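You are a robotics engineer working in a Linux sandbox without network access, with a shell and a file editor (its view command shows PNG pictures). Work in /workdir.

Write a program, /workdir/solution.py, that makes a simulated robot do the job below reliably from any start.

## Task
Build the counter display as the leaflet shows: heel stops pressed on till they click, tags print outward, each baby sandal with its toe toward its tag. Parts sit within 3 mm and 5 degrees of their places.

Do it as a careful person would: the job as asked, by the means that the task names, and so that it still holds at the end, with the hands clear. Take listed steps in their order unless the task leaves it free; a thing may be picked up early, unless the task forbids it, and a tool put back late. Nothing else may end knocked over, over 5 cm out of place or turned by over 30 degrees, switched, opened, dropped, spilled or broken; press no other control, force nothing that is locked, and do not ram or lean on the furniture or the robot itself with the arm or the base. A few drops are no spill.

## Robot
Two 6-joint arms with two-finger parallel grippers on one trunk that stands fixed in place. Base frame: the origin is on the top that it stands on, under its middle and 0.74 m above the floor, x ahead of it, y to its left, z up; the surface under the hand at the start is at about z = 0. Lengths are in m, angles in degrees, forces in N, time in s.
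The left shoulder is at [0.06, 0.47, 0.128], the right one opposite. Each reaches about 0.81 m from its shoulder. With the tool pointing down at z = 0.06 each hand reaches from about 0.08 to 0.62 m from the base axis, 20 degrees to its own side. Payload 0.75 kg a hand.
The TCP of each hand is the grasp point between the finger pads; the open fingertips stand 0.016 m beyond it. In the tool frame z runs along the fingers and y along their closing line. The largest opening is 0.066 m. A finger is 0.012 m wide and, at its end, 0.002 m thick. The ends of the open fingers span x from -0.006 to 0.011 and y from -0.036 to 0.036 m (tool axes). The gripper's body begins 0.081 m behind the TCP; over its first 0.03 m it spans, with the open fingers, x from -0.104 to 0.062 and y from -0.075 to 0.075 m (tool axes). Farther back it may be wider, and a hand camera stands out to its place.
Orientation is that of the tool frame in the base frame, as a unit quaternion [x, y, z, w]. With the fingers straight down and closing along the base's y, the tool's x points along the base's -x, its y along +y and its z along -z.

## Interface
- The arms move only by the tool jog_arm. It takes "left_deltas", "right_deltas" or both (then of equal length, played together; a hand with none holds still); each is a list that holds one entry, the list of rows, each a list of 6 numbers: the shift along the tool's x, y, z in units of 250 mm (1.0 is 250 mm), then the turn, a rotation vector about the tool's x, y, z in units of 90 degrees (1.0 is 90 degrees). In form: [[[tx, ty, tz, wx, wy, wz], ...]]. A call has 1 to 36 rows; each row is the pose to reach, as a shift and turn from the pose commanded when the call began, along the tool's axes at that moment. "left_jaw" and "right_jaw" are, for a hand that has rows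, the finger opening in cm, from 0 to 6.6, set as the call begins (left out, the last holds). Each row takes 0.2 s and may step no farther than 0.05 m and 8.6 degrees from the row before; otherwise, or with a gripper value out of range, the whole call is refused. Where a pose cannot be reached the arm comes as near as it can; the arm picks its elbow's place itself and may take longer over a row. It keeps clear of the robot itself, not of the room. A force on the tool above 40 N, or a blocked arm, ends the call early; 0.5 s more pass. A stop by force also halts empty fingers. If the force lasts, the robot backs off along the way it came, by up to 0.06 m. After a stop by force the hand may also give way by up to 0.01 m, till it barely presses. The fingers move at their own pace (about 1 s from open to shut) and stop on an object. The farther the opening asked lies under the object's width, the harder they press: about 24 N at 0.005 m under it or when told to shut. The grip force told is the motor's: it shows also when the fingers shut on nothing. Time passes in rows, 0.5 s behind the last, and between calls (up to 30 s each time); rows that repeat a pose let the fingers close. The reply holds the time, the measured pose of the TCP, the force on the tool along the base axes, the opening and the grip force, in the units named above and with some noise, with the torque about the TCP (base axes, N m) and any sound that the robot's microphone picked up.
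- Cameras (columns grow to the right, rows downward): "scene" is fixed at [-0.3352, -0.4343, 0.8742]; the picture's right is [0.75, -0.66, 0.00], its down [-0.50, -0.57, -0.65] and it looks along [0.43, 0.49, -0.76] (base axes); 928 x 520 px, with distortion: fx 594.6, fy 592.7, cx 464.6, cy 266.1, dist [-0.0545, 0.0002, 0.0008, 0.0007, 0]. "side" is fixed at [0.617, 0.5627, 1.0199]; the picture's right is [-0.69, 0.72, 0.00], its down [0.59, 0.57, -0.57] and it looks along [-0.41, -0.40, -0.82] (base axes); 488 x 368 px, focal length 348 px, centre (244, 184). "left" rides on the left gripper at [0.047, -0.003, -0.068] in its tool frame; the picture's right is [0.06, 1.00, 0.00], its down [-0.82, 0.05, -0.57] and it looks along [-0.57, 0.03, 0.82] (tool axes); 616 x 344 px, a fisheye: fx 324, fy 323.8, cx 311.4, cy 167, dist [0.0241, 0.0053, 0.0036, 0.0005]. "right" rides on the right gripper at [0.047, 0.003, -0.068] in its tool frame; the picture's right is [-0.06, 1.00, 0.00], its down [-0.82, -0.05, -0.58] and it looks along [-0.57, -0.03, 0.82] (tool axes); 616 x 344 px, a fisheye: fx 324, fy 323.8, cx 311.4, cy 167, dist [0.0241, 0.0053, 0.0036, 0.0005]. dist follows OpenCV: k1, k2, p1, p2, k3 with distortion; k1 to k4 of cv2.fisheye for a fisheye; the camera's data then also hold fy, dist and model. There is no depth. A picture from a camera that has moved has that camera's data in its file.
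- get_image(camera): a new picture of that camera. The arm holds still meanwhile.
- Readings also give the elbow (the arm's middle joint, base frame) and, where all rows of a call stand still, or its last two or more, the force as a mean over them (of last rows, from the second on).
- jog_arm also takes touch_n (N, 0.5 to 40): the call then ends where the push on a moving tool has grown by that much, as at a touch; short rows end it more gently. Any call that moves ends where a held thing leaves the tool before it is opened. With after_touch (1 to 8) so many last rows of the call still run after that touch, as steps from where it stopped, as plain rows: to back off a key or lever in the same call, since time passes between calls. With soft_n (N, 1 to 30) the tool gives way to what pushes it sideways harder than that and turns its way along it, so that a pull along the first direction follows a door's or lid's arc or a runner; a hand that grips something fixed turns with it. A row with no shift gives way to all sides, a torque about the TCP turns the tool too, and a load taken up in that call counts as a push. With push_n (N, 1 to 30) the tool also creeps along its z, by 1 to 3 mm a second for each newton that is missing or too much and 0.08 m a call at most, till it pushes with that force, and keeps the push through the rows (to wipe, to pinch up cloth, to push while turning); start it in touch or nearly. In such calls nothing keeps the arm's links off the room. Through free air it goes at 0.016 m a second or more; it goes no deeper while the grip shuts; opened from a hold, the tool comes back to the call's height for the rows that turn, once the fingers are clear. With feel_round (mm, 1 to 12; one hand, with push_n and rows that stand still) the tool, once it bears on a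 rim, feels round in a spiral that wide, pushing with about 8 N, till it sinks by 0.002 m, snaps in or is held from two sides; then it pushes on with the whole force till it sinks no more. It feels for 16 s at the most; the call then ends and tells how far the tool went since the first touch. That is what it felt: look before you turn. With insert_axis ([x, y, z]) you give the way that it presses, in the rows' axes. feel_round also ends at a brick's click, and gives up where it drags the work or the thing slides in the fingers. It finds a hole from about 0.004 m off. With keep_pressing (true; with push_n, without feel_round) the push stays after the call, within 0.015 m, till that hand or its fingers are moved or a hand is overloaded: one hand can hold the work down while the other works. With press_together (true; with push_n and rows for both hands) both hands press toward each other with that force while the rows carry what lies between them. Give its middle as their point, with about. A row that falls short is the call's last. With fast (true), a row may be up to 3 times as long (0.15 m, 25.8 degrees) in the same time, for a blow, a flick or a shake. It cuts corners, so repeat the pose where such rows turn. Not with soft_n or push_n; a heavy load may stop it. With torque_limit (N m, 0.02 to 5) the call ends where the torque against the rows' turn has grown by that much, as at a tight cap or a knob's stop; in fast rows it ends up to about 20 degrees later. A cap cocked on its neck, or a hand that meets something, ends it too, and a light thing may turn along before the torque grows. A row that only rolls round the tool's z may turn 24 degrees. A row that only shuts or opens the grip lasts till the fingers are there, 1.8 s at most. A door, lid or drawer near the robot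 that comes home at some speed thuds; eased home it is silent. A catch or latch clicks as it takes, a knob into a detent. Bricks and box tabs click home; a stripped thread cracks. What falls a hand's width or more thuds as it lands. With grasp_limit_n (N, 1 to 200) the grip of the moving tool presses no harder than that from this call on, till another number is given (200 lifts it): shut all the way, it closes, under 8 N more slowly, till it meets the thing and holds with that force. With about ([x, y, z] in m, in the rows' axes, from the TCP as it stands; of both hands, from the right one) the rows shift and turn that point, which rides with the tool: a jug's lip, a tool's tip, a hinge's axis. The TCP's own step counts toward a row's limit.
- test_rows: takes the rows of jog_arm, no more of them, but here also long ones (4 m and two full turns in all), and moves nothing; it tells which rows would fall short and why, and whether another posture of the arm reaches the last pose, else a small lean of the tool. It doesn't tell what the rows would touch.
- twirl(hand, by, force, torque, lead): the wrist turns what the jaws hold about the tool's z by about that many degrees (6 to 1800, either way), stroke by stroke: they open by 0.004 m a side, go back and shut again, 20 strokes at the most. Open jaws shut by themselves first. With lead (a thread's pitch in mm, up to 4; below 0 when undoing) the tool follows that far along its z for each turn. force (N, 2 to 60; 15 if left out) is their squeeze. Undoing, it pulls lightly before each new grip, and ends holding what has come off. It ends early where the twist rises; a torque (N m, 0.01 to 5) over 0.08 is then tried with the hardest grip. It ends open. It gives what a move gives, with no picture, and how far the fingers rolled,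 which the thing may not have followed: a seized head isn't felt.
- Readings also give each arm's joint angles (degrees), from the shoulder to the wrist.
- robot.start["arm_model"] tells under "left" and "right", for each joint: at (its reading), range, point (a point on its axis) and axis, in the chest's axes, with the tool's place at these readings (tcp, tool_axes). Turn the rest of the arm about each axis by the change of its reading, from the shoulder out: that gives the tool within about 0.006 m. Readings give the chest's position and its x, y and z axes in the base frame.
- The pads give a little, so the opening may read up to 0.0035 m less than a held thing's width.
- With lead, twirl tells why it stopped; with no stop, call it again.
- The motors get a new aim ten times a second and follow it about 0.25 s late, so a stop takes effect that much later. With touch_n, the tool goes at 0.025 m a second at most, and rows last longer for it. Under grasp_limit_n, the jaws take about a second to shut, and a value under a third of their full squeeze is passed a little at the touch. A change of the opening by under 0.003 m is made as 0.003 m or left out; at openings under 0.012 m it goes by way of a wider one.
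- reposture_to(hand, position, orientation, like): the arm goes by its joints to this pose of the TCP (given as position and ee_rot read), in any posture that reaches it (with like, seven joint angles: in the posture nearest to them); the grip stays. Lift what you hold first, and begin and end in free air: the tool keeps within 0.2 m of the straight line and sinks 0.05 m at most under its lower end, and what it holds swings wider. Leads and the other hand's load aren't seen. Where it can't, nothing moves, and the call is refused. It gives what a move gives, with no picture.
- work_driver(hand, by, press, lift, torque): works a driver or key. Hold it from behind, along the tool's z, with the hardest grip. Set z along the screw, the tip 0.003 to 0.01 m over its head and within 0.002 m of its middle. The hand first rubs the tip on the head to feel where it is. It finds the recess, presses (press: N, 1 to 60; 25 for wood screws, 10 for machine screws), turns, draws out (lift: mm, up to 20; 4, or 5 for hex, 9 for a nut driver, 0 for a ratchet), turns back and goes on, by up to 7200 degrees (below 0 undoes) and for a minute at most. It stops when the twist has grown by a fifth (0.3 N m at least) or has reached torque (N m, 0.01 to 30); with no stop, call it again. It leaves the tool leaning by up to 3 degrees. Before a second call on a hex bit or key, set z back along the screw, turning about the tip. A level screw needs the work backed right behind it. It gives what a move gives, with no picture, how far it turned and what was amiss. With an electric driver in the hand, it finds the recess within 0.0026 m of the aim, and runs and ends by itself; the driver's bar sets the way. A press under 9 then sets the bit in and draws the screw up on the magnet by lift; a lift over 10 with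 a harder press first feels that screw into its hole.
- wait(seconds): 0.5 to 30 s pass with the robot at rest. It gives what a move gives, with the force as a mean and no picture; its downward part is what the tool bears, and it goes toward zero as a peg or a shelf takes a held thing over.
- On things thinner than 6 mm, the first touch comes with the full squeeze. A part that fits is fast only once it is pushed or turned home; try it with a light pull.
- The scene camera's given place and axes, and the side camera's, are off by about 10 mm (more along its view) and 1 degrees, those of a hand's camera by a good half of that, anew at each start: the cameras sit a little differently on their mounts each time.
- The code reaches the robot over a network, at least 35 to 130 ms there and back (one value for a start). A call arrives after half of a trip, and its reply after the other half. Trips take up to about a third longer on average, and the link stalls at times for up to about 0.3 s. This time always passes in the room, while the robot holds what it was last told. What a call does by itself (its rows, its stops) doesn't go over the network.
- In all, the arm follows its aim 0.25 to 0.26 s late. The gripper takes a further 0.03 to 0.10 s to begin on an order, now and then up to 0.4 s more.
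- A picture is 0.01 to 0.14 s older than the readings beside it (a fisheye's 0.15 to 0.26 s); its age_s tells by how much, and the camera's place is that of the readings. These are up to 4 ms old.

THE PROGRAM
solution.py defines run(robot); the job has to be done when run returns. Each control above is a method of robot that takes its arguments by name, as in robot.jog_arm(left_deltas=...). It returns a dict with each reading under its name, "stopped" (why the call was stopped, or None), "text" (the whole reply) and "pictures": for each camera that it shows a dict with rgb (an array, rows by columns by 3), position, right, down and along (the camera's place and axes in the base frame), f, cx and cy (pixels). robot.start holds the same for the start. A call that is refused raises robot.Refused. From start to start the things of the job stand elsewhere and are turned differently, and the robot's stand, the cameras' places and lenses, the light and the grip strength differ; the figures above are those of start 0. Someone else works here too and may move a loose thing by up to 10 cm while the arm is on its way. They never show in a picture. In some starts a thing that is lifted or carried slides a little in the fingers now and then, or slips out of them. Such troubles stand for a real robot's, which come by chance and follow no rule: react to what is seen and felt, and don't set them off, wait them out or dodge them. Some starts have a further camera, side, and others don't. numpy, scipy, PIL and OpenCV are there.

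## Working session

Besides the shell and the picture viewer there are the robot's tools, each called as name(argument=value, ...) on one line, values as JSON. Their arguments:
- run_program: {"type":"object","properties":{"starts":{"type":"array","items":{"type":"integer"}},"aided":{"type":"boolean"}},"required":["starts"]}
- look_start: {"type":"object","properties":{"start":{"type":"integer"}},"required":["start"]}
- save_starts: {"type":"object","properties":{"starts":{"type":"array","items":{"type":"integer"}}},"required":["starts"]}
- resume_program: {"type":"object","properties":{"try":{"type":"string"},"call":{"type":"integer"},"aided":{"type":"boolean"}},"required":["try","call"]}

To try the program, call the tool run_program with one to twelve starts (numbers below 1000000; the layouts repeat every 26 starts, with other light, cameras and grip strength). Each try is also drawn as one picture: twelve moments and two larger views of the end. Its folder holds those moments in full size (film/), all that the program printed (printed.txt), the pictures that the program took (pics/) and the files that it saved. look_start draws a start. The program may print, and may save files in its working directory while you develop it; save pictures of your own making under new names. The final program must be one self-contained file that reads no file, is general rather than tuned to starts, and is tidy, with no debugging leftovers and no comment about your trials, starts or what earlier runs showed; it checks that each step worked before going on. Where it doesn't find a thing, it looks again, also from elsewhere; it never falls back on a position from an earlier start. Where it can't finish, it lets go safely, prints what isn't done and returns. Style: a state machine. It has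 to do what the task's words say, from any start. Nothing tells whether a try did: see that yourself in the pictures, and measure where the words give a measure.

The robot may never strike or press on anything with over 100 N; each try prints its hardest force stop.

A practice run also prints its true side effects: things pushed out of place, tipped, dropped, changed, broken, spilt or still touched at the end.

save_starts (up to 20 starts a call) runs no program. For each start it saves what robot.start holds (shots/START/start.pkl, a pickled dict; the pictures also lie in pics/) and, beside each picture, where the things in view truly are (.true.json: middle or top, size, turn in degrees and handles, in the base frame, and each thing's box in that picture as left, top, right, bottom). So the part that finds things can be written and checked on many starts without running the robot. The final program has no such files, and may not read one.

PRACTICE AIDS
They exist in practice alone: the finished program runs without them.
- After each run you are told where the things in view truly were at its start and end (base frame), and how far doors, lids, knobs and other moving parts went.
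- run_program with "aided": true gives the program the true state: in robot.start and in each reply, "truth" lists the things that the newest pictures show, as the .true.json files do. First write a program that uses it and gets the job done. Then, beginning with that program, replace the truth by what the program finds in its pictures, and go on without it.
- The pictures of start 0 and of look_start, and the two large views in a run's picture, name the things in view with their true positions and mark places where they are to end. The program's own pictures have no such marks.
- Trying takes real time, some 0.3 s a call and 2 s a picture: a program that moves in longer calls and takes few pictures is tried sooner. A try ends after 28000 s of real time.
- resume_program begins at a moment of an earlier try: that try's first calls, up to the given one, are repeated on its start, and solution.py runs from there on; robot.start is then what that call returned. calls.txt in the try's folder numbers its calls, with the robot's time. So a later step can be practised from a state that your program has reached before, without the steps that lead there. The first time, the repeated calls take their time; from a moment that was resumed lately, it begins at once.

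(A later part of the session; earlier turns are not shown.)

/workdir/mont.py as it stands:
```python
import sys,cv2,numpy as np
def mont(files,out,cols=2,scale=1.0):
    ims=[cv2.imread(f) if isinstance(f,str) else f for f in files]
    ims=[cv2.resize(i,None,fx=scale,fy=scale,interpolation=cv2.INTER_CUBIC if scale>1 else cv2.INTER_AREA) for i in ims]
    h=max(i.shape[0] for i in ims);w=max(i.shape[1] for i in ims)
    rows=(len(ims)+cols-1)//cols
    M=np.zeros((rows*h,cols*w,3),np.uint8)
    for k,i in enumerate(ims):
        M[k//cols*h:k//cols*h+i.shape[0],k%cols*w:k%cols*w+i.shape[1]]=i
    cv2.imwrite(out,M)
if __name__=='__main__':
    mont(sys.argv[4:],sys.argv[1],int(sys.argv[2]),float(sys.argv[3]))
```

```bash
cd /workdir && cat src/a_base.py src/b_space.py lib.py build.py dev/recorder.py
```

```text
"""Builds the counter display: posts, shelves, heel stops, tags and sandals, in the leaflet's order.

Poses are 4x4 matrices in the base frame, in metres and radians. The hand cameras first calibrate both
arms on the base plate. Every part is then located, checked in the hand and checked at its place by
fitting its outline to the edges in a picture.
"""
import itertools
from collections import namedtuple

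import cv2
import numpy as np
from scipy.spatial.transform import Rotation

MM = 1e-3
DEG = np.pi / 180
X, Y, Z = np.eye(3)


# ---------------------------------------------------------------- geometry

def pose(place=(0, 0, 0), turn=None):
    T = np.eye(4)
    T[:3, 3] = place
    if turn is not None:
        T[:3, :3] = turn
    return T


def rot_x(a):
    c, s = np.cos(a), np.sin(a)
    return np.array([[1, 0, 0], [0, c, -s], [0, s, c]])


def rot_y(a):
    c, s = np.cos(a), np.sin(a)
    return np.array([[c, 0, s], [0, 1, 0], [-s, 0, c]])


def rot_z(a):
    c, s = np.cos(a), np.sin(a)
    return np.array([[c, -s, 0], [s, c, 0], [0, 0, 1]])


def rot(vector):
    return cv2.Rodrigues(np.array(vector, float))[0]


def rotvec(R):
    return Rotation.from_matrix(R).as_rotvec()


def inverse(T):
    return pose(-T[:3, :3].T @ T[:3, 3], T[:3, :3].T)


def apply(T, points):
    return np.asarray(points) @ T[:3, :3].T + T[:3, 3]


def shifted(T, by):
    return pose(T[:3, 3] + by, T[:3, :3])


def nudged(T, step):
    """T moved by step[:3] and turned about its own origin by step[3:], both along the outer axes."""
    return pose(T[:3, 3] + step[:3], rot(step[3:]) @ T[:3, :3])


def difference(A, B):
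    """The step that nudges B into A."""
    return np.r_[A[:3, 3] - B[:3, 3], rotvec(A[:3, :3] @ B[:3, :3].T)]


def heading(T):
    return np.arctan2(T[1, 0], T[0, 0])


def norm(v):
    return np.linalg.norm(v, axis=-1)


def unit(v):
    return v / (norm(v)[..., None] + 1e-12)


def wrap(a):
    return (a + np.pi) % (2 * np.pi) - np.pi


def line(a, b, n):
    return np.linspace(np.array(a, float), np.array(b, float), n)


def spread(shift, turn, axes=None):
    """The information matrix of a pose known to these deviations along the given axes."""
    A = np.kron(np.eye(2), np.eye(3) if axes is None else axes)
    sigma = np.r_[np.broadcast_to(shift, 3), np.broadcast_to(turn, 3)]
    return A @ np.diag(sigma ** -2.0) @ A.T


# ---------------------------------------------------------------- kinematics

UPPER_ARM, ELBOW_SET, FOREARM, HAND_LENGTH = np.hypot(0.3, 0.05955), np.arctan2(0.05955, 0.3), 0.3, 0.1997
JOINT_LOW = np.array([-100, -98, 14, -100, 12, -170]) * DEG
JOINT_HIGH = np.array([130, 66, 172, 100, 122, 170]) * DEG
DOWN = np.diag([-1.0, 1.0, -1.0])


class Chain:
    """One arm's joints. side is 1 for the right arm and -1 for the left."""

    def __init__(self, side):
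        self.side = side
        self.shoulder = np.array([0.06, -side * 0.47, 0.128])

    def frames(self, q):
        """The frames of the upper arm, the forearm and the tool, each with its z along the link."""
        s = self.side
        turret = rot_z(s * q[0])
        upper = pose(self.shoulder, turret @ rot_y(q[1]))
        elbow = self.shoulder + turret @ rot_y(q[1] + ELBOW_SET)[:, 2] * UPPER_ARM
        fore = pose(elbow, turret @ rot_y(q[1] + q[2]) @ rot_z(s * q[3]))
        R = fore[:3, :3] @ rot_y(q[4]) @ rot_z(s * q[5])
        return upper, fore, pose(elbow + FOREARM * fore[:3, 2] + HAND_LENGTH * R[:, 2], R)

    def tool(self, q):
        return self.frames(q)[2]

    def jacobian(self, q):
        return np.array([difference(self.tool(q + step), self.tool(q)) for step in 1e-5 * np.eye(6)]).T / 1e-5

    def solve(self, T):
        """The elbow-up joint angles for a tool pose, or None beyond the arm's length."""
        s = self.side
        wrist = T[:3, 3] - HAND_LENGTH * T[:3, 2] - self.shoulder
        c = (wrist @ wrist - UPPER_ARM ** 2 - FOREARM ** 2) / (2 * UPPER_ARM * FOREARM)
        if abs(c) > 1:
            return None
        turn, bend = np.arctan2(wrist[1], wrist[0]), np.arccos(c)
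        lean = np.arctan2(np.hypot(*wrist[:2]), wrist[2]) - np.arctan2(FOREARM * np.sin(bend), UPPER_ARM + FOREARM * c)
        M = (rot_z(turn) @ rot_y(lean + bend)).T @ T[:3, :3]
        return np.array([s * turn, lean - ELBOW_SET, bend + ELBOW_SET, s * np.arctan2(M[1, 2], M[0, 2]),
                         np.arccos(np.clip(M[2, 2], -1, 1)), s * np.arctan2(M[2, 1], -M[2, 0])])


# ---------------------------------------------------------------- solids and the robot's shape

Solid = namedtuple("Solid", "T half round")


def box(low, high):
    low, high = np.array(low, float), np.array(high, float)
    return Solid(pose((low + high) / 2), (high - low) / 2, False)


def cylinder(radius, bottom, top, x=0.0, y=0.0):
    return Solid(pose((x, y, (bottom + top) / 2)), np.array([radius, radius, (top - bottom) / 2]), True)


def rod(a, b, radius):
    along = unit(b - a)
    across = unit(np.cross(along, Y if abs(along[1]) < 0.9 else X))
    return Solid(pose((a + b) / 2, np.c_[across, np.cross(along, across), along]),
                 np.array([radius, radius, norm(b - a) / 2]), True)


def placed(T, solids):
    return [solid._replace(T=T @ solid.T) for solid in solids]


def skin(solid, step):
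    """Points on a solid's surface, about a step apart."""
    axes = [np.linspace(-h, h, int(np.ceil(2 * h / step)) + 1) for h in solid.half]
    grid = np.stack(np.meshgrid(*axes, indexing="ij"), -1).reshape(-1, 3)
    grid = grid[np.isclose(abs(grid), solid.half).any(1)]
    if solid.round:
        grid[:, :2] *= (abs(grid[:, :2]).max(1) / (norm(grid[:, :2]) + 1e-9))[:, None]
    return apply(solid.T, grid)


class Space:
    """A set of boxes and cylinders that can be asked for distances and lines of sight."""

    SLABS = np.array([X, Y, Z, unit(X + Y), unit(X - Y)])

    def __init__(self, solids):
        self.solids = list(solids)
        self.centre = np.array([s.T[:3, 3] for s in self.solids]).reshape(-1, 3)
        self.axes = np.array([s.T[:3, :3] for s in self.solids]).reshape(-1, 3, 3)
        self.half = np.array([s.half for s in self.solids]).reshape(-1, 3)
        self.round = np.array([s.round for s in self.solids], bool)

    def __add__(self, solids):
        return Space(self.solids + list(solids))

    def distances(self, points, which=slice(None)):
        local = (points[None] - self.centre[which, None]) @ self.axes[which]
        half, is_round = self.half[which, None], self.round[which]
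        d = abs(local) - half
        d[is_round, :, 0] = np.hypot(local[is_round, :, 0], local[is_round, :, 1]) - half[is_round, :, 0]
        d[is_round, :, 1] = -1
        return norm(np.maximum(d, 0)) + np.minimum(d.max(-1), 0)

    def gap(self, points, limit=0.03):
        """The least distance of the points from the solids, told only up to the limit."""
        middle = points.mean(0)
        near = self.distances(middle[None])[:, 0] < norm(points - middle).max() + limit
        return min(limit, self.distances(points, near).min()) if near.any() else limit

    def depth(self, eye, rays, slack=0.0):
        """How far each ray runs from the eye before it meets a solid, grown by the slack."""
        start = ((eye - self.centre)[:, None] @ self.axes) @ self.SLABS.T
        way = (rays[None] @ self.axes) @ self.SLABS.T
        way[abs(way) < 1e-9] = 1e-9
        corners = np.where(self.round, self.half[:, 0], 1e3)
        width = np.c_[self.half, corners, corners][:, None] + slack
        a, b = (-width - start) / way, (width - start) / way
        enter, leave = np.minimum(a, b).max(-1), np.maximum(a, b).min(-1)
        return np.where((enter < leave) & (enter > 0), enter, 9.0).min(0, initial=9.0)

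    def hides(self, eye, points):
        return self.depth(eye, unit(points - eye), MM) < norm(points - eye) - 6 * MM


FULL_OPENING = 0.066
FINGERTIP = 0.016
# Sections through a finger: z, then the least and greatest x and y, with y counted from the gripping face.
FINGER_SECTIONS = np.array([[-81, -32, 28, 5, 42], [-68, -32, 28, 5, 34], [-40, -23, 23, 4, 31],
                            [-25, -17, 17, 3, 20], [0, -8, 11.5, 0, 9], [16, -6, 9, 0, 2.5]]) * MM
PALM = [box((-0.04, -0.075, -0.112), (0.04, 0.075, -0.081)), box((-0.104, -0.035, -0.125), (-0.04, 0.035, -0.081)),
        box((0.04, -0.018, -0.112), (0.062, 0.018, -0.066)), box((-0.035, -0.035, -0.215), (0.035, 0.035, -0.112))]


def finger_skin():
    points = []
    for z in np.r_[np.arange(16, -24, -4), np.arange(-24, -81, -8)] * MM:
        x0, x1, y0, y1 = (np.interp(z, FINGER_SECTIONS[:, 0], column) for column in FINGER_SECTIONS.T[1:])
        points += [(x, y, z) for x in np.linspace(x0, x1, 4) for y in (y0, y1)]
        points += [(x, (y0 + y1) / 2, z) for x in (x0, x1)]
    return np.array(points)


FINGER_SKIN = finger_skin()
PALM_SKIN = np.vstack([skin(solid, step) for solid, step in zip(PALM, (0.016, 0.016, 0.014, 0.035))])


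def fingers_skin(opening):
    one = FINGER_SKIN + Y * opening / 2
    return np.vstack([one, one * [1, -1, 1]])


def link_solids(frames):
    """The upper arm, the forearm and the hand."""
    upper, fore, tool = frames
    return (placed(upper, [box((-0.03, -0.035, -0.03), (0.08, 0.035, 0.335))])
            + placed(fore, [box((-0.035, -0.045, -0.03), (0.035, 0.045, FOREARM + 0.03))])
            + placed(tool, PALM + [box((-0.03, -0.07, -0.081), (0.03, 0.07, FINGERTIP))]))


def trunk_solids():
    solids = [cylinder(0.048, 0, 0.09), rod(np.array([0, 0, 0.07]), np.array([-0.165, 0, 0.565]), 0.03),
              box((-0.19, -0.07, 0.55), (-0.03, 0.07, 0.75))]
    for y in (0.47, -0.47):
        solids += [cylinder(0.112, 0, 0.02, 0.06, y), cylinder(0.075, 0, 0.085, 0.06, y), cylinder(0.05, 0, 0.16, 0.06, y),
                   box((-0.14, y - 0.1, 0), (0, y + 0.1, 0.06))]
    return solids


TRUNK = trunk_solids()
TABLE = box((-1, -1.5, -0.2), (1.5, 1.5, 0))


import glob,pickle,json,sys,time
for _f in sorted(glob.glob('/workdir/src/[a-y]_*.py')): exec(compile(open(_f).read(),_f,'exec'))
from mont import mont
np.set_printoptions(precision=2,suppress=True,linewidth=200)
class Fake:
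    def __init__(s,start): s.start=start
def start(s): return pickle.load(open(f'/workdir/shots/{s}/start.pkl','rb'))
def draw(view,outline,T,img=None,col=(255,0,0),scale=2):
    if img is None: img=cv2.resize(view.rgb.astype(np.uint8),None,fx=scale,fy=scale,interpolation=cv2.INTER_CUBIC)
    for e in outline(apply(inverse(T),view.eye)):
        for u in (view.project(apply(T,e.points))+.5)*scale-.5: cv2.circle(img,tuple(int(round(x*16)) for x in u),16,col,-1,cv2.LINE_AA,4)
    return img
def sheet(imgs,out,cols):
    from PIL import Image
    h=max(i.shape[0] for i in imgs);w=max(i.shape[1] for i in imgs);rows=-(-len(imgs)//cols)
    S=np.zeros((rows*h,cols*w,3),np.uint8)
    for k,i in enumerate(imgs):
        if i.ndim==2: i=np.dstack([i]*3)
        S[k//cols*h:k//cols*h+i.shape[0],k%cols*w:k%cols*w+i.shape[1]]=np.clip(i,0,255)
    Image.fromarray(S).save(out)
def view_of(arm,picture):
    U,_,V=np.linalg.svd(np.c_[picture["right"],picture["down"],picture["along"]])
    return View(picture,arm,arm.chain.solve(pose(picture["position"],U@V)@inverse(arm.nominal_mount)))
def show(T): return '(%.1f %.1f %.1f | %s)'%(*(T[:3,3]*1e3),' '.join('%.2f'%a for a in Rotation.from_matrix(T[:3,:3]).as_euler('xyz',True)))
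def truth(s): return json.load(open(f'/workdir/shots/{s%26}/pics/000_scene.true.json'))['things']
from PIL import Image
import os
def load(run):
    run=run if run.startswith('runs') else 'runs/'+run
    log,extra=pickle.load(open(run+'/log.pkl','rb'))
    for n in('left','right'):
        if n in log[0][2]['pictures'] and os.path.exists(f'{run}/pics/000_{n}.png'): log[0][2]['pictures'][n]['rgb']=np.array(Image.open(f'{run}/pics/000_{n}.png').convert('RGB'))
    return log,extra,run
def picture(log,run,i,name):
    p=dict(log[i][2]['pictures'][name]);fs=sorted((f for f in glob.glob(run+'/pics/*.png') if '/000_' not in f),key=lambda f:int(os.path.basename(f).split('_')[0]));k=sum(l[0]=='get_image' for l in log[:i]);k+=len(fs)-sum(l[0]=='get_image' for l in log);assert name in fs[k];p['rgb']=np.array(Image.open(fs[k]).convert('RGB'));return p
def survey(run):
    log,extra,run=load(run);arms={n:Arm(Fake(log[0][2]),n) for n in('left','right')}
    for n,a in arms.items(): a.calibrate(extra['faults'][n] if len(extra['faults'][n])==len(FAULT_SIZE) else a.fault)
    views=[]
    for i,n,q,tag in extra['views']:
        j=max(j for j in range(i) if log[j][0]!='get_image');arms[n].take(log[j][2]);v=View(picture(log,run,i,n),arms[n],arms[n].q);v.tag=tag;v.index=i
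        if 'shapes' in extra: v.robot_shape=[Solid(*x) for x in extra['shapes'][len(views)]]
        views.append(v)
    return views,arms,extra
def mosaic(views,z=0.0):
    S=[]
    for v in views:
        im,c=from_above(v,v.rgb,z);d=norm(GRID-v.eye);c=c&(v.eye[2]/d>.5)
        S.append(np.where(c[...,None],im,np.nan))
    import warnings;warnings.simplefilter('ignore')
    return np.nan_to_num(np.nanmedian(S,0))[::-1,::-1]
for _f in glob.glob('/workdir/v/[abc].png'): os.remove(_f)
import glob,sys
mode=sys.argv[1] if len(sys.argv)>1 else 'dev'
s=''.join(open(f).read() for f in sorted(glob.glob('/workdir/src/[a-z]_*.py')))
if mode!='final':
    for f in ['dev/recorder.py']+sys.argv[2:]: s+='\n\n'+open('/workdir/'+f).read()
open('/workdir/solution.py','w').write(s.rstrip('\n')+'\n')
compile(s,'solution.py','exec');print(len(s.splitlines()),'lines')
import pickle, traceback, time as _time
np.set_printoptions(precision=2, suppress=True, linewidth=200)
def show(T): return '(%.1f %.1f %.1f | %s)'%(*(T[:3,3]*1e3),' '.join('%.2f'%a for a in Rotation.from_matrix(T[:3,:3]).as_euler('xyz',True)))
class Recorder:
    def __init__(s, robot):
        s.robot=robot; s.Refused=robot.Refused; s.start=robot.start; s.log=[('start',{},s.slim(robot.start))]; s.extra={}
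    def slim(s, r):
        r=dict(r); r['pictures']={k:{a:b for a,b in p.items() if a!='rgb'} for k,p in r.get('pictures',{}).items()}; return r
    def __getattr__(s, name):
        f=getattr(s.robot,name)
        def call(**k):
            r=f(**k); s.log.append((name,k,s.slim(r))); return r
        return call
    def save(s): pickle.dump((s.log,s.extra),open('log.pkl','wb'))
def run(robot):
    global REC
    REC=Recorder(robot)
    try: main(REC)
    except Exception: traceback.print_exc(file=__import__('sys').stdout)
    REC.save()
```

```bash
cd /workdir && cat src/c_view.py src/d_parts.py src/e_arm.py src/f_route.py
```

```text
# ---------------------------------------------------------------- pictures and outline fitting

# A stretch of outline: points, the directions along it and out of it, and the image feature that is high inside.
Edge = namedtuple("Edge", "points along outward feature weight")
Fit = namedtuple("Fit", "T information matched expected")


def edge(points, along, outward, feature, weight=1.0):
    points = np.asarray(points, float)
    return Edge(points, np.broadcast_to(along, points.shape), np.broadcast_to(outward, points.shape), feature, weight)


def straight(a, b, n, outward, feature, weight=1.0):
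    a, b = np.array(a, float), np.array(b, float)
    return edge(a + (np.arange(n)[:, None] + 0.5) / n * (b - a), unit(b - a), outward, feature, weight)


def arc(centre, radius, angles, feature, weight=1.0, sense=1):
    out = np.c_[np.cos(angles), np.sin(angles), np.zeros(len(angles))]
    return edge(np.asarray(centre) + radius * out, np.cross(Z, out), sense * out, feature, weight)


def rounded_rectangle(half_x, half_y, radius, z, step, feature):
    edges = []
    for k in range(4):
        R = rot_z(k * np.pi / 2)
        a, b = (half_x, half_y) if k % 2 == 0 else (half_y, half_x)
        edges.append(straight(R @ (a, radius - b, z), R @ (a, b - radius, z), int(2 * (b - radius) / step), R @ X, feature))
        edges.append(arc(R @ (a - radius, b - radius, z), radius, (k + np.array([0.2, 0.5, 0.8])) * np.pi / 2, feature))
    return edges


def finger_outline(opening):
    """The fingers' straight edges as the hand camera sees them, in the tool frame."""
    edges = []
    for side in (1, -1):
        def at(x, y, z):
            return np.array([x, side * (y + opening / 2 / MM), z]) * MM
        edges += [straight(at(-16.85, 4.14, -25), at(-3.0, 0.27, 12.7), 14, -side * Y, "dark"),
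                  straight(at(-0.5, -0.06, 16), at(4.5, -0.04, 16), 3, -side * Y, "dark"),
                  straight(at(8.4, 2.72, 14), at(15.3, 17.57, -20), 14, X, "dark")]
    return edges


FINGER_SHADOW = np.array([[-32, 8.4, -67], [-16.85, 4.1, -25], [-1.8, 0, 16], [8, 0, 16], [8, 1.9, 16], [17.8, 23.2, -33],
                          [21.5, 31, -40], [25.3, 31, -50], [26, 45, -62], [-32, 60, -67]]) * MM


class View:
    """One picture of a hand camera, with the camera's calibrated pose."""

    def __init__(self, picture, arm, q):
        self.picture, self.arm, self.q, self.opening = picture, arm, q, arm.opening
        self.robot_shape = []
        self.rgb = np.asarray(picture["rgb"], np.float32)
        self.focal = np.array([picture["f"], picture.get("fy", picture["f"])])
        self.centre = np.array([picture["cx"], picture["cy"]])
        self.lens = np.r_[np.array(picture["dist"][:4])[::-1], 1.0]
        self.features = {}
        self.refresh()

    def refresh(self):
        """Takes over the arm's present calibration."""
        self.tool = self.arm.tool(self.q)
        self.T = self.arm.camera(self.q)
        self.eye = self.T[:3, 3]
        blocked = np.zeros(self.rgb.shape[:2], np.uint8)
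        rim = np.vstack([line(a, b, 8) for a, b in zip(FINGER_SHADOW, FINGER_SHADOW[1:])]) + Y * self.opening / 2
        for side in (1, -1):
            uv = self.project(apply(self.tool, rim * [1, side, 1]))
            cv2.fillPoly(blocked, [np.round(uv).astype(np.int32)], 1)
        self.blocked = cv2.dilate(blocked, np.ones((7, 7), np.uint8)).astype(np.float32)

    def project(self, points):
        local = (points - self.eye) @ self.T[:3, :3]
        off_axis = np.hypot(local[..., 0], local[..., 1]) + 1e-12
        angle = np.minimum(np.arctan2(off_axis, local[..., 2]), 1.7)
        return local[..., :2] * (angle * np.polyval(self.lens, angle ** 2) / off_axis)[..., None] * self.focal + self.centre

    def rays(self, uv):
        flat = (np.asarray(uv, float) - self.centre) / self.focal
        angles = np.linspace(0, 1.5, 300)
        angle = np.interp(norm(flat), angles * np.polyval(self.lens, angles ** 2), angles)[..., None]
        return np.concatenate([unit(flat) * np.sin(angle), np.cos(angle)], -1) @ self.T[:3, :3].T

    def on_level(self, uv, z):
        """Where the pixels' rays meet the plane at this height."""
        rays = self.rays(uv)
        return self.eye + rays * ((z - self.eye[2]) / np.minimum(rays[..., 2:], -1e-3))

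    def sample(self, image, uv, outside=0):
        uv = uv.astype(np.float32)
        flat = uv.reshape(len(uv), -1, 2)
        values = cv2.remap(image, flat[..., 0], flat[..., 1], cv2.INTER_LINEAR, borderValue=(outside,) * 4)
        return values.reshape(uv.shape[:-1] + image.shape[2:])

    def is_clear(self, uv):
        """Whether the pixels lie in the picture and beside the fingers."""
        return self.sample(self.blocked, uv, outside=1) < 0.01

    def depth_image(self, space, slack):
        height, width = self.rgb.shape[:2]
        uv = np.stack(np.meshgrid(np.arange(1.5, width, 4), np.arange(1.5, height, 4)), -1)
        depth = space.depth(self.eye, self.rays(uv.reshape(-1, 2)), slack).reshape(uv.shape[:2])
        return cv2.resize(depth.astype(np.float32), (width, height), interpolation=cv2.INTER_NEAREST)

    def feature(self, name):
        if name not in self.features:
            self.features[name] = FEATURES[name](self.feature, self).astype(np.float32)
        return self.features[name]

    def match(self, edges, T, reach, occluders=None, masked=True):
        """Seeks the picture's edge across each outline point, up to reach pixels away."""
        points = np.vstack([e.points for e in edges])
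        along, outward = (np.vstack([getattr(e, key) for e in edges]) @ T[:3, :3].T for key in ("along", "outward"))
        names = np.concatenate([[e.feature] * len(e.points) for e in edges])
        weights = np.concatenate([[e.weight] * len(e.points) for e in edges])
        world = apply(T, points)
        uv = self.project(world)
        tangent = unit(self.project(world + 1e-4 * along) - uv)
        normal = np.c_[-tangent[:, 1], tangent[:, 0]]
        normal *= np.sign(((self.project(world + 1e-4 * outward) - uv) * normal).sum(1))[:, None]
        steps = np.arange(-reach - 2, reach + 2.01, 0.5)
        comb = uv[:, None] + steps[:, None] * normal[:, None]
        clear = self.is_clear(comb) if masked else self.sample(np.ones_like(self.rgb[..., 0]), comb) > 0.99
        clear = clear[:, :-8] & clear[:, 8:]
        visible = clear[:, 2 * reach]
        if occluders is not None:
            visible = visible & ~occluders.hides(self.eye, world)
        colour = sum(self.sample(self.rgb, comb + k * tangent[:, None]) for k in (-1, 0, 1)) / 3
        slope = norm(colour[:, 2:] - colour[:, :-2])
        inside = np.zeros(comb.shape[:2], np.float32)
        for name in set(names):
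            inside[names == name] = self.sample(self.feature(name), comb[names == name])
        drop = np.clip(inside[:, :-8] - inside[:, 8:], 0, 1)
        before, peak, after = slope[:, 2:-4], slope[:, 3:-3], slope[:, 4:-2]
        score = np.sqrt(peak) * drop * (clear & (peak >= before) & (peak > after) & (drop > 0.2) & (peak > 3))
        best = np.argmax(score / (1 + (steps[4:-4] / (reach + 1)) ** 2), 1)
        at = np.arange(len(uv)), best
        offset = steps[4:-4][best] + 0.25 * (before - after)[at] / np.minimum((before - 2 * peak + after)[at], -1e-6)
        good = visible & (score[at] > 0)
        inner, outer = colour[:, :-8][at].mean(1), colour[:, 8:][at].mean(1)
        bloom = np.sign(inner - outer) * np.interp(np.maximum(inner, outer), (215, 245), (0.2, 0.8))
        found = uv + offset[:, None] * normal
        return Match(self, points[good], found[good], normal[good], weights[good], bloom[good], weights[visible].sum())


class Match(namedtuple("Match", "view points found normal weights bloom expected")):
    """Outline points with the edge pixels found for them; bloom is how far glare may have pushed each one."""

    def misses(self, T):
        """The pixel distances at this pose, and how they change with a nudge of it."""
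        world = apply(T, self.points)
        uv = self.view.project(world[None] + np.r_[[np.zeros(3)], 1e-5 * np.eye(3)][:, None])
        across = ((uv - self.found) * self.normal).sum(-1)
        slope = (across[1:] - across[0]).T / 1e-5
        return across[0], np.c_[slope, np.cross(world - T[:3, 3], slope)]


def fit_outline(views, outline, start, prior, reaches=(8, 4, 2), occluders=None, masked=True):
    """Moves a pose until outline(eye in the pose's frame) lies on the edges in all views."""
    T, glare = start, np.zeros(len(views))
    for reach in reaches:
        matches = [v.match(outline(apply(inverse(T), v.eye)), T, reach, occluders, masked) for v in views]
        for softness in (0.6, 0.3, 0.2):
            information, pull, matched = np.zeros((6, 6)), prior @ difference(T, start), 0.0
            for k, match in enumerate(matches):
                raw, slope = match.misses(T)
                miss = raw + glare[k] * match.bloom
                weight = match.weights / (1 + (miss / (softness * reach + 0.1)) ** 2) / max(0.6, 0.4 * reach) ** 2
                stiffness, coupling = 1 + weight @ match.bloom ** 2, slope.T @ (weight * match.bloom)
                glare[k] = -(weight * match.bloom) @ raw / stiffness
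                information += slope.T @ (slope * weight[:, None]) - np.outer(coupling, coupling) / stiffness
                pull += slope.T @ (weight * raw) + coupling * glare[k]
                matched += match.weights[abs(miss) < 1].sum()
            T = nudged(T, -np.linalg.solve(information + prior, pull))
    return Fit(T, information, matched, sum(match.expected for match in matches))


def support(fit):
    return fit.matched / max(fit.expected, 1.0)


def colour_axes(rgb):
    """Lightness, warmth (red against blue) and greenness, as logarithms."""
    r, g, b = np.moveaxis(np.log(rgb + 8), -1, 0)
    return np.stack([np.log(rgb.mean(-1) + 8), r - b, g - (r + b) / 2], -1)


def table_colour(view):
    """The colour of the large cool-toned surface in a picture."""
    colours = colour_axes(cv2.GaussianBlur(view.rgb, (0, 0), 2))[view.blocked == 0]
    colours = colours[colours[:, 0] > np.percentile(colours[:, 0], 90) - 1.0]
    return np.median(colours[colours[:, 1] < np.percentile(colours[:, 1], 5) + 0.1], 0)


def ramp(values, low, high):
    return np.clip((values - low) / (high - low), 0, 1)


FEATURES = {
    "colour": lambda f, view: colour_axes(cv2.GaussianBlur(view.rgb, (0, 0), 0.7)) - view.arm.table_colour,
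    "light": lambda f, view: 2 * np.log(view.rgb.mean(2) + 8),
    "dark": lambda f, view: -f("light"),
    "lightness": lambda f, view: f("colour")[..., 0],
    "warmth": lambda f, view: f("colour")[..., 1],
    "greenness": lambda f, view: f("colour")[..., 2],
    "table": lambda f, view: ramp(f("warmth"), 0.2, 0.12) * ramp(f("lightness"), -0.6, -0.4) * ramp(f("lightness"), 0.45, 0.3),
}


# ---------------------------------------------------------------- the things on the table

PLATE_TOP = 0.023
COLUMNS = (0.085, 0.0, -0.085)
PEG_ROWS = (0.07, -0.03)
SLOT_ROW = -0.097
PEG_HEIGHT = 0.014


def round_outline(eye, radius, bottom, top, feature, n, x=0.0, y=0.0, sense=1, weight=1.0):
    """The two sides of an upright cylinder, and its far top and near bottom rims."""
    towards = np.arctan2(eye[1] - y, eye[0] - x)
    width = np.arccos(min(1.0, radius / max(np.hypot(eye[0] - x, eye[1] - y), 1e-6)))
    edges = []
    if width > 0.3:
        for a in (towards + width, towards - width):
            out = rot_z(a) @ X
            edges.append(straight((x, y, bottom) + radius * out, (x, y, top) + radius * out, n, sense * out, feature, weight))
    near = towards + np.linspace(-width, width, n + 2)[1:-1]
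    far = towards + np.linspace(width, 2 * np.pi - width, n + 4)[1:-1]
    return edges, arc((x, y, top), radius, far, feature, weight, sense), arc((x, y, bottom), radius, near, feature, weight, sense)


def plate_outline(eye, bare_pegs=True):
    """The plate in its own frame, which lies on the table under its middle with the slots toward -x."""
    edges = rounded_rectangle(0.11475, 0.12975, 0.012, PLATE_TOP, 0.008, "light")
    for y in COLUMNS:
        for out, half, length, n in ((X, 0.0052, 0.02, 8), (-X, 0.0052, 0.02, 8), (Y, 0.0228, 0.003, 2), (-Y, 0.0228, 0.003, 2)):
            middle, along = np.array([SLOT_ROW, y, PLATE_TOP]) + half * out, np.cross(Z, out)
            middle[2] -= 0.5 * MM * ((eye - middle) @ out < 0)
            edges.append(straight(middle - length * along, middle + length * along, n, -out, "light"))
        for x in PEG_ROWS if bare_pegs else ():
            edges += round_outline(eye, 0.00485, PLATE_TOP + 0.002, PLATE_TOP + 0.011, "dark", 3, x, y, weight=0.5)[0]
    return edges


PLATE_SOLIDS = [box((-0.115, -0.13, 0), (0.115, 0.13, PLATE_TOP))] + [
    cylinder(0.005, PLATE_TOP, PLATE_TOP + PEG_HEIGHT, x, y) for x in PEG_ROWS for y in COLUMNS]


# ---------------------------------------------------------------- arms

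FRICTION_BAND = np.array([0.12, 0.55, 0.35, 0.2, 0.25, 0.2]) * DEG
# Expected size of an arm's faults: joint zeros, camera place and turn, shoulder place and turn, tool place.
FAULT_SIZE = np.r_[np.array([1.5, 1, 1, 3, 2, 3]) * DEG, [7 * MM] * 3, [0.6 * DEG] * 3,
                   [0.7 * MM] * 3, np.array([0.5, 0.5, 0.05]) * DEG, [0.5 * MM] * 3]


class Trouble(Exception):
    """A step did not go as planned."""


class Arm:
    """One arm. Joint angles are the ones that its motors read; poses are calibrated."""

    def __init__(self, robot, name):
        self.robot, self.name = robot, name
        side = 1 if name == "right" else -1
        self.chain = Chain(side)
        self.nominal_mount = pose((0.0469, side * 0.0028, -0.068), rot_z(-side * 176.55 * DEG) @ rot_y(35.08 * DEG) @ rot_z(-90 * DEG))
        self.calibrate(np.zeros(len(FAULT_SIZE)))
        self.play = np.zeros(6)
        self.take(robot.start)
        self.aim = self.q
        self.rested = True
        self.table_colour = table_colour(View(robot.start["pictures"][name], self, self.q))

    def calibrate(self, fault):
        shoulder = pose(self.chain.shoulder)
        self.fault, self.zeros, self.tip = fault, fault[:6], pose(fault[18:])
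        self.mount = nudged(self.nominal_mount, fault[6:12])
        self.stand = nudged(shoulder, fault[12:18]) @ inverse(shoulder)

    def frames(self, q):
        upper, fore, tool = self.chain.frames(q + self.zeros)
        return self.stand @ upper, self.stand @ fore, self.stand @ tool @ self.tip

    def tool(self, q=None):
        return self.frames(self.q if q is None else q)[2]

    def camera(self, q):
        return self.tool(q) @ self.mount

    def slopes(self, function):
        """How each fault nudges the pose that the function returns."""
        fault, T, columns = self.fault, function(), []
        for step in 1e-5 * np.eye(len(fault)):
            self.calibrate(fault + step)
            columns.append(difference(function(), T) / 1e-5)
        self.calibrate(fault)
        return np.array(columns).T

    def joints(self, T):
        """The joint readings that put the tool at this pose, or None."""
        q = self.chain.solve(inverse(self.stand) @ T @ inverse(self.tip))
        return None if q is None or np.any(q - self.zeros < JOINT_LOW) or np.any(q - self.zeros > JOINT_HIGH) else q - self.zeros

    def take(self, reply):
        """Takes over the readings; the rounded joint angles and tool pose refine each other."""
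        self.reply, self.opening = reply, reply[self.name + "_gripper_width"]
        q = np.delete(reply[self.name + "_joint angles"], 2) * DEG
        read = pose(reply[self.name + "_position"], Rotation.from_quat(reply[self.name + "_ee_rot"]).as_matrix())
        J, weight = self.chain.jacobian(q), spread(0.1 * MM, 0.05 * DEG)
        self.q = q + np.linalg.solve(J.T @ weight @ J + spread(0.03 * DEG, 0.03 * DEG), J.T @ weight @ difference(read, self.chain.tool(q)))

    def rows(self, aims):
        back = inverse(self.chain.tool(self.aim))
        steps = [back @ self.chain.tool(q) for q in aims]
        return [[[float(v) for v in np.r_[T[:3, 3] / 0.25, rotvec(T[:3, :3]) / (np.pi / 2)]] for T in steps]]

    def send(self, aims, jaw=None, **options):
        """Runs one call through these joint aims; tells whether it ran to its end."""
        options[self.name + "_deltas"] = self.rows(aims)
        if jaw is not None:
            options[self.name + "_jaw"] = float(np.clip(jaw, 0, FULL_OPENING) * 100)
        lag = self.aim - self.q
        self.take(self.robot.jog_arm(**options))
        whole = not self.reply["stopped"] and "out of reach" not in self.reply["text"]
        self.aim = aims[-1] if whole else self.q
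        self.play = np.clip(self.play + (self.aim - self.q - lag) / FRICTION_BAND, -1, 1) * whole
        self.rested = len(aims) > 2 and np.array_equal(aims[-1], aims[-3])
        return whole

    def divide(self, a, b, stride):
        """Joint aims from a to b that move the tool by no more than the stride each."""
        n = max(1, int(np.ceil(abs(b - a).max() / (stride * 200 * DEG))))
        while True:
            aims = line(a, b, n + 1)
            tools = [self.chain.tool(q) for q in aims]
            steps = np.array([difference(A, B) for A, B in zip(tools[1:], tools)])
            if norm(steps[:, :3]).max() <= stride and norm(steps[:, 3:]).max() <= stride * 180 * DEG:
                return list(aims[1:])
            n += 1 + n // 8

    def follow(self, path, jaw=None, stride=0.044, **options):
        """Goes through the joint waypoints and comes to rest."""
        aims = []
        for a, b in zip([self.aim] + path, path):
            aims += self.divide(a, b, stride) + [b]
        aims += [aims[-1]] * 2
        for part in np.array_split(aims, 1 + len(aims) // 30):
            if not self.send(list(part), jaw, **options):
                raise Trouble(f"the {self.name} arm was stopped: {self.reply['stopped'] or 'out of reach'}")

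    def look(self):
        if not self.rested:
            self.send([self.aim] * 3)
        return View(self.robot.get_image(camera=self.name)["pictures"][self.name], self, self.q)


# ---------------------------------------------------------------- routes through free air

UPPER_ARM_SOLID = box((-0.03, -0.035, -0.03), (0.08, 0.035, 0.335))
UPPER_SKIN = skin(box((-0.03, -0.035, 0.18), (0.08, 0.035, 0.335)), 0.055)
FORE_SKIN = skin(box((-0.035, -0.045, -0.03), (0.035, 0.045, FOREARM + 0.03)), 0.046)
LEVERS = np.array([0.8, 0.8, 0.55, 0.3, 0.33, 0.14])
ROUTE_MARGIN = 0.022


def perch(arm, bearing, radius, z, tilt=0.0):
    """A tool pose in the arm's own plane; the bearing counts from straight ahead toward the middle."""
    turn = rot_z(arm.chain.side * bearing)
    return pose(arm.chain.shoulder * [1, 1, 0] + turn @ X * radius + Z * z, turn @ rot_y(tilt) @ DOWN)


class Router:
    """Finds an arm's way through a space, with what its hand carries (points in the tool frame)."""

    def __init__(self, arm, space, opening, load=()):
        self.arm, self.space = arm, space
        self.palm = PALM_SKIN
        self.tips = np.vstack([fingers_skin(opening), np.reshape(load, (-1, 3))])
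        self.own = Space([UPPER_ARM_SOLID])

    def gap(self, q, limit=0.06):
        upper, fore, tool = self.arm.frames(q)
        palm, tips = apply(tool, self.palm), apply(tool, self.tips)
        for points in (tips, palm, apply(fore, FORE_SKIN), apply(upper, UPPER_SKIN)):
            limit = self.space.gap(points, limit)
        return min(limit, self.own.gap(apply(inverse(upper), np.vstack([palm[::3], tips[::3]])), limit))

    def is_free(self, a, b, margin_a=ROUTE_MARGIN, margin_b=ROUTE_MARGIN):
        """Whether the straight way in the joints keeps the margin, which may taper toward its ends."""
        length, gone = abs(b - a) @ LEVERS + 1e-9, 0.0
        while gone < length:
            margin = min(ROUTE_MARGIN, margin_a + 0.1 * gone, margin_b + 0.1 * (length - gone))
            spare = self.gap(a + (b - a) * gone / length) - margin
            if spare < 0:
                return False
            gone += max(0.008, 1.3 * spare)
        return True

    def ways_out(self, q):
        """Short straight ways from q into freer air, as lists of waypoints."""
        T, ways = self.arm.tool(q), [[q]]
        margin = self.gap(q) - 2 * MM
        inward = unit((self.arm.chain.shoulder - T[:3, 3]) * [1, 1, 0])
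        for direction in (Z, -T[:3, 2], unit(Z + inward), unit(Z - inward)):
            way = [q]
            for rise in (0.04, 0.09, 0.15, 0.22):
                step = self.arm.joints(shifted(T, direction * rise))
                if step is None or not self.is_free(way[-1], step, margin + 0.1 * (rise - 0.04)):
                    break
                way = way + [step]
                ways.append(way)
        return ways

    def route(self, a, b):
        """Joint waypoints from a to b, or None."""
        margin_a, margin_b = self.gap(a) - 2 * MM, self.gap(b) - 2 * MM
        if self.is_free(a, b, margin_a, margin_b):
            return [b]
        outs, ins = self.ways_out(a), self.ways_out(b)
        random = np.random.default_rng(0)
        vias = [[]]
        for _ in range(30):
            bearing = random.uniform(min(a[0], b[0]) - 0.3, max(a[0], b[0]) + 0.3)
            q = self.arm.joints(perch(self.arm, bearing, random.uniform(0.22, 0.42), random.uniform(0.2, 0.34), random.uniform(-0.3, 0.3)))
            if q is not None and self.gap(q) > 1.5 * ROUTE_MARGIN:
                vias.append([np.r_[q[:5], random.choice([a[5], b[5], 0.0])]])
        options = [(out, via, back[::-1]) for out in outs for via in vias for back in ins]
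        options.sort(key=lambda option: (abs(np.diff(sum(option, []), axis=0)) @ LEVERS).sum() + 0.5 * len(option[1]))
        known = {}
        for out, via, back in options:
            legs = list(zip([out[-1]] + via, via + [back[0]]))
            for p, q in legs:
                key = p.tobytes(), q.tobytes()
                if key not in known:
                    known[key] = self.is_free(p, q, margin_a if p is a else ROUTE_MARGIN, margin_b if q is b else ROUTE_MARGIN)
                if not known[key]:
                    break
            else:
                return self.shortened(out + via + back, margin_a, margin_b)[1:]
        return None

    def shortened(self, path, margin_a, margin_b):
        k = 1
        while k < len(path) - 1:
            if self.is_free(path[k - 1], path[k + 1], margin_a if k == 1 else ROUTE_MARGIN, margin_b if k == len(path) - 2 else ROUTE_MARGIN):
                path = path[:k] + path[k + 1:]
            else:
                k += 1
        return path
```

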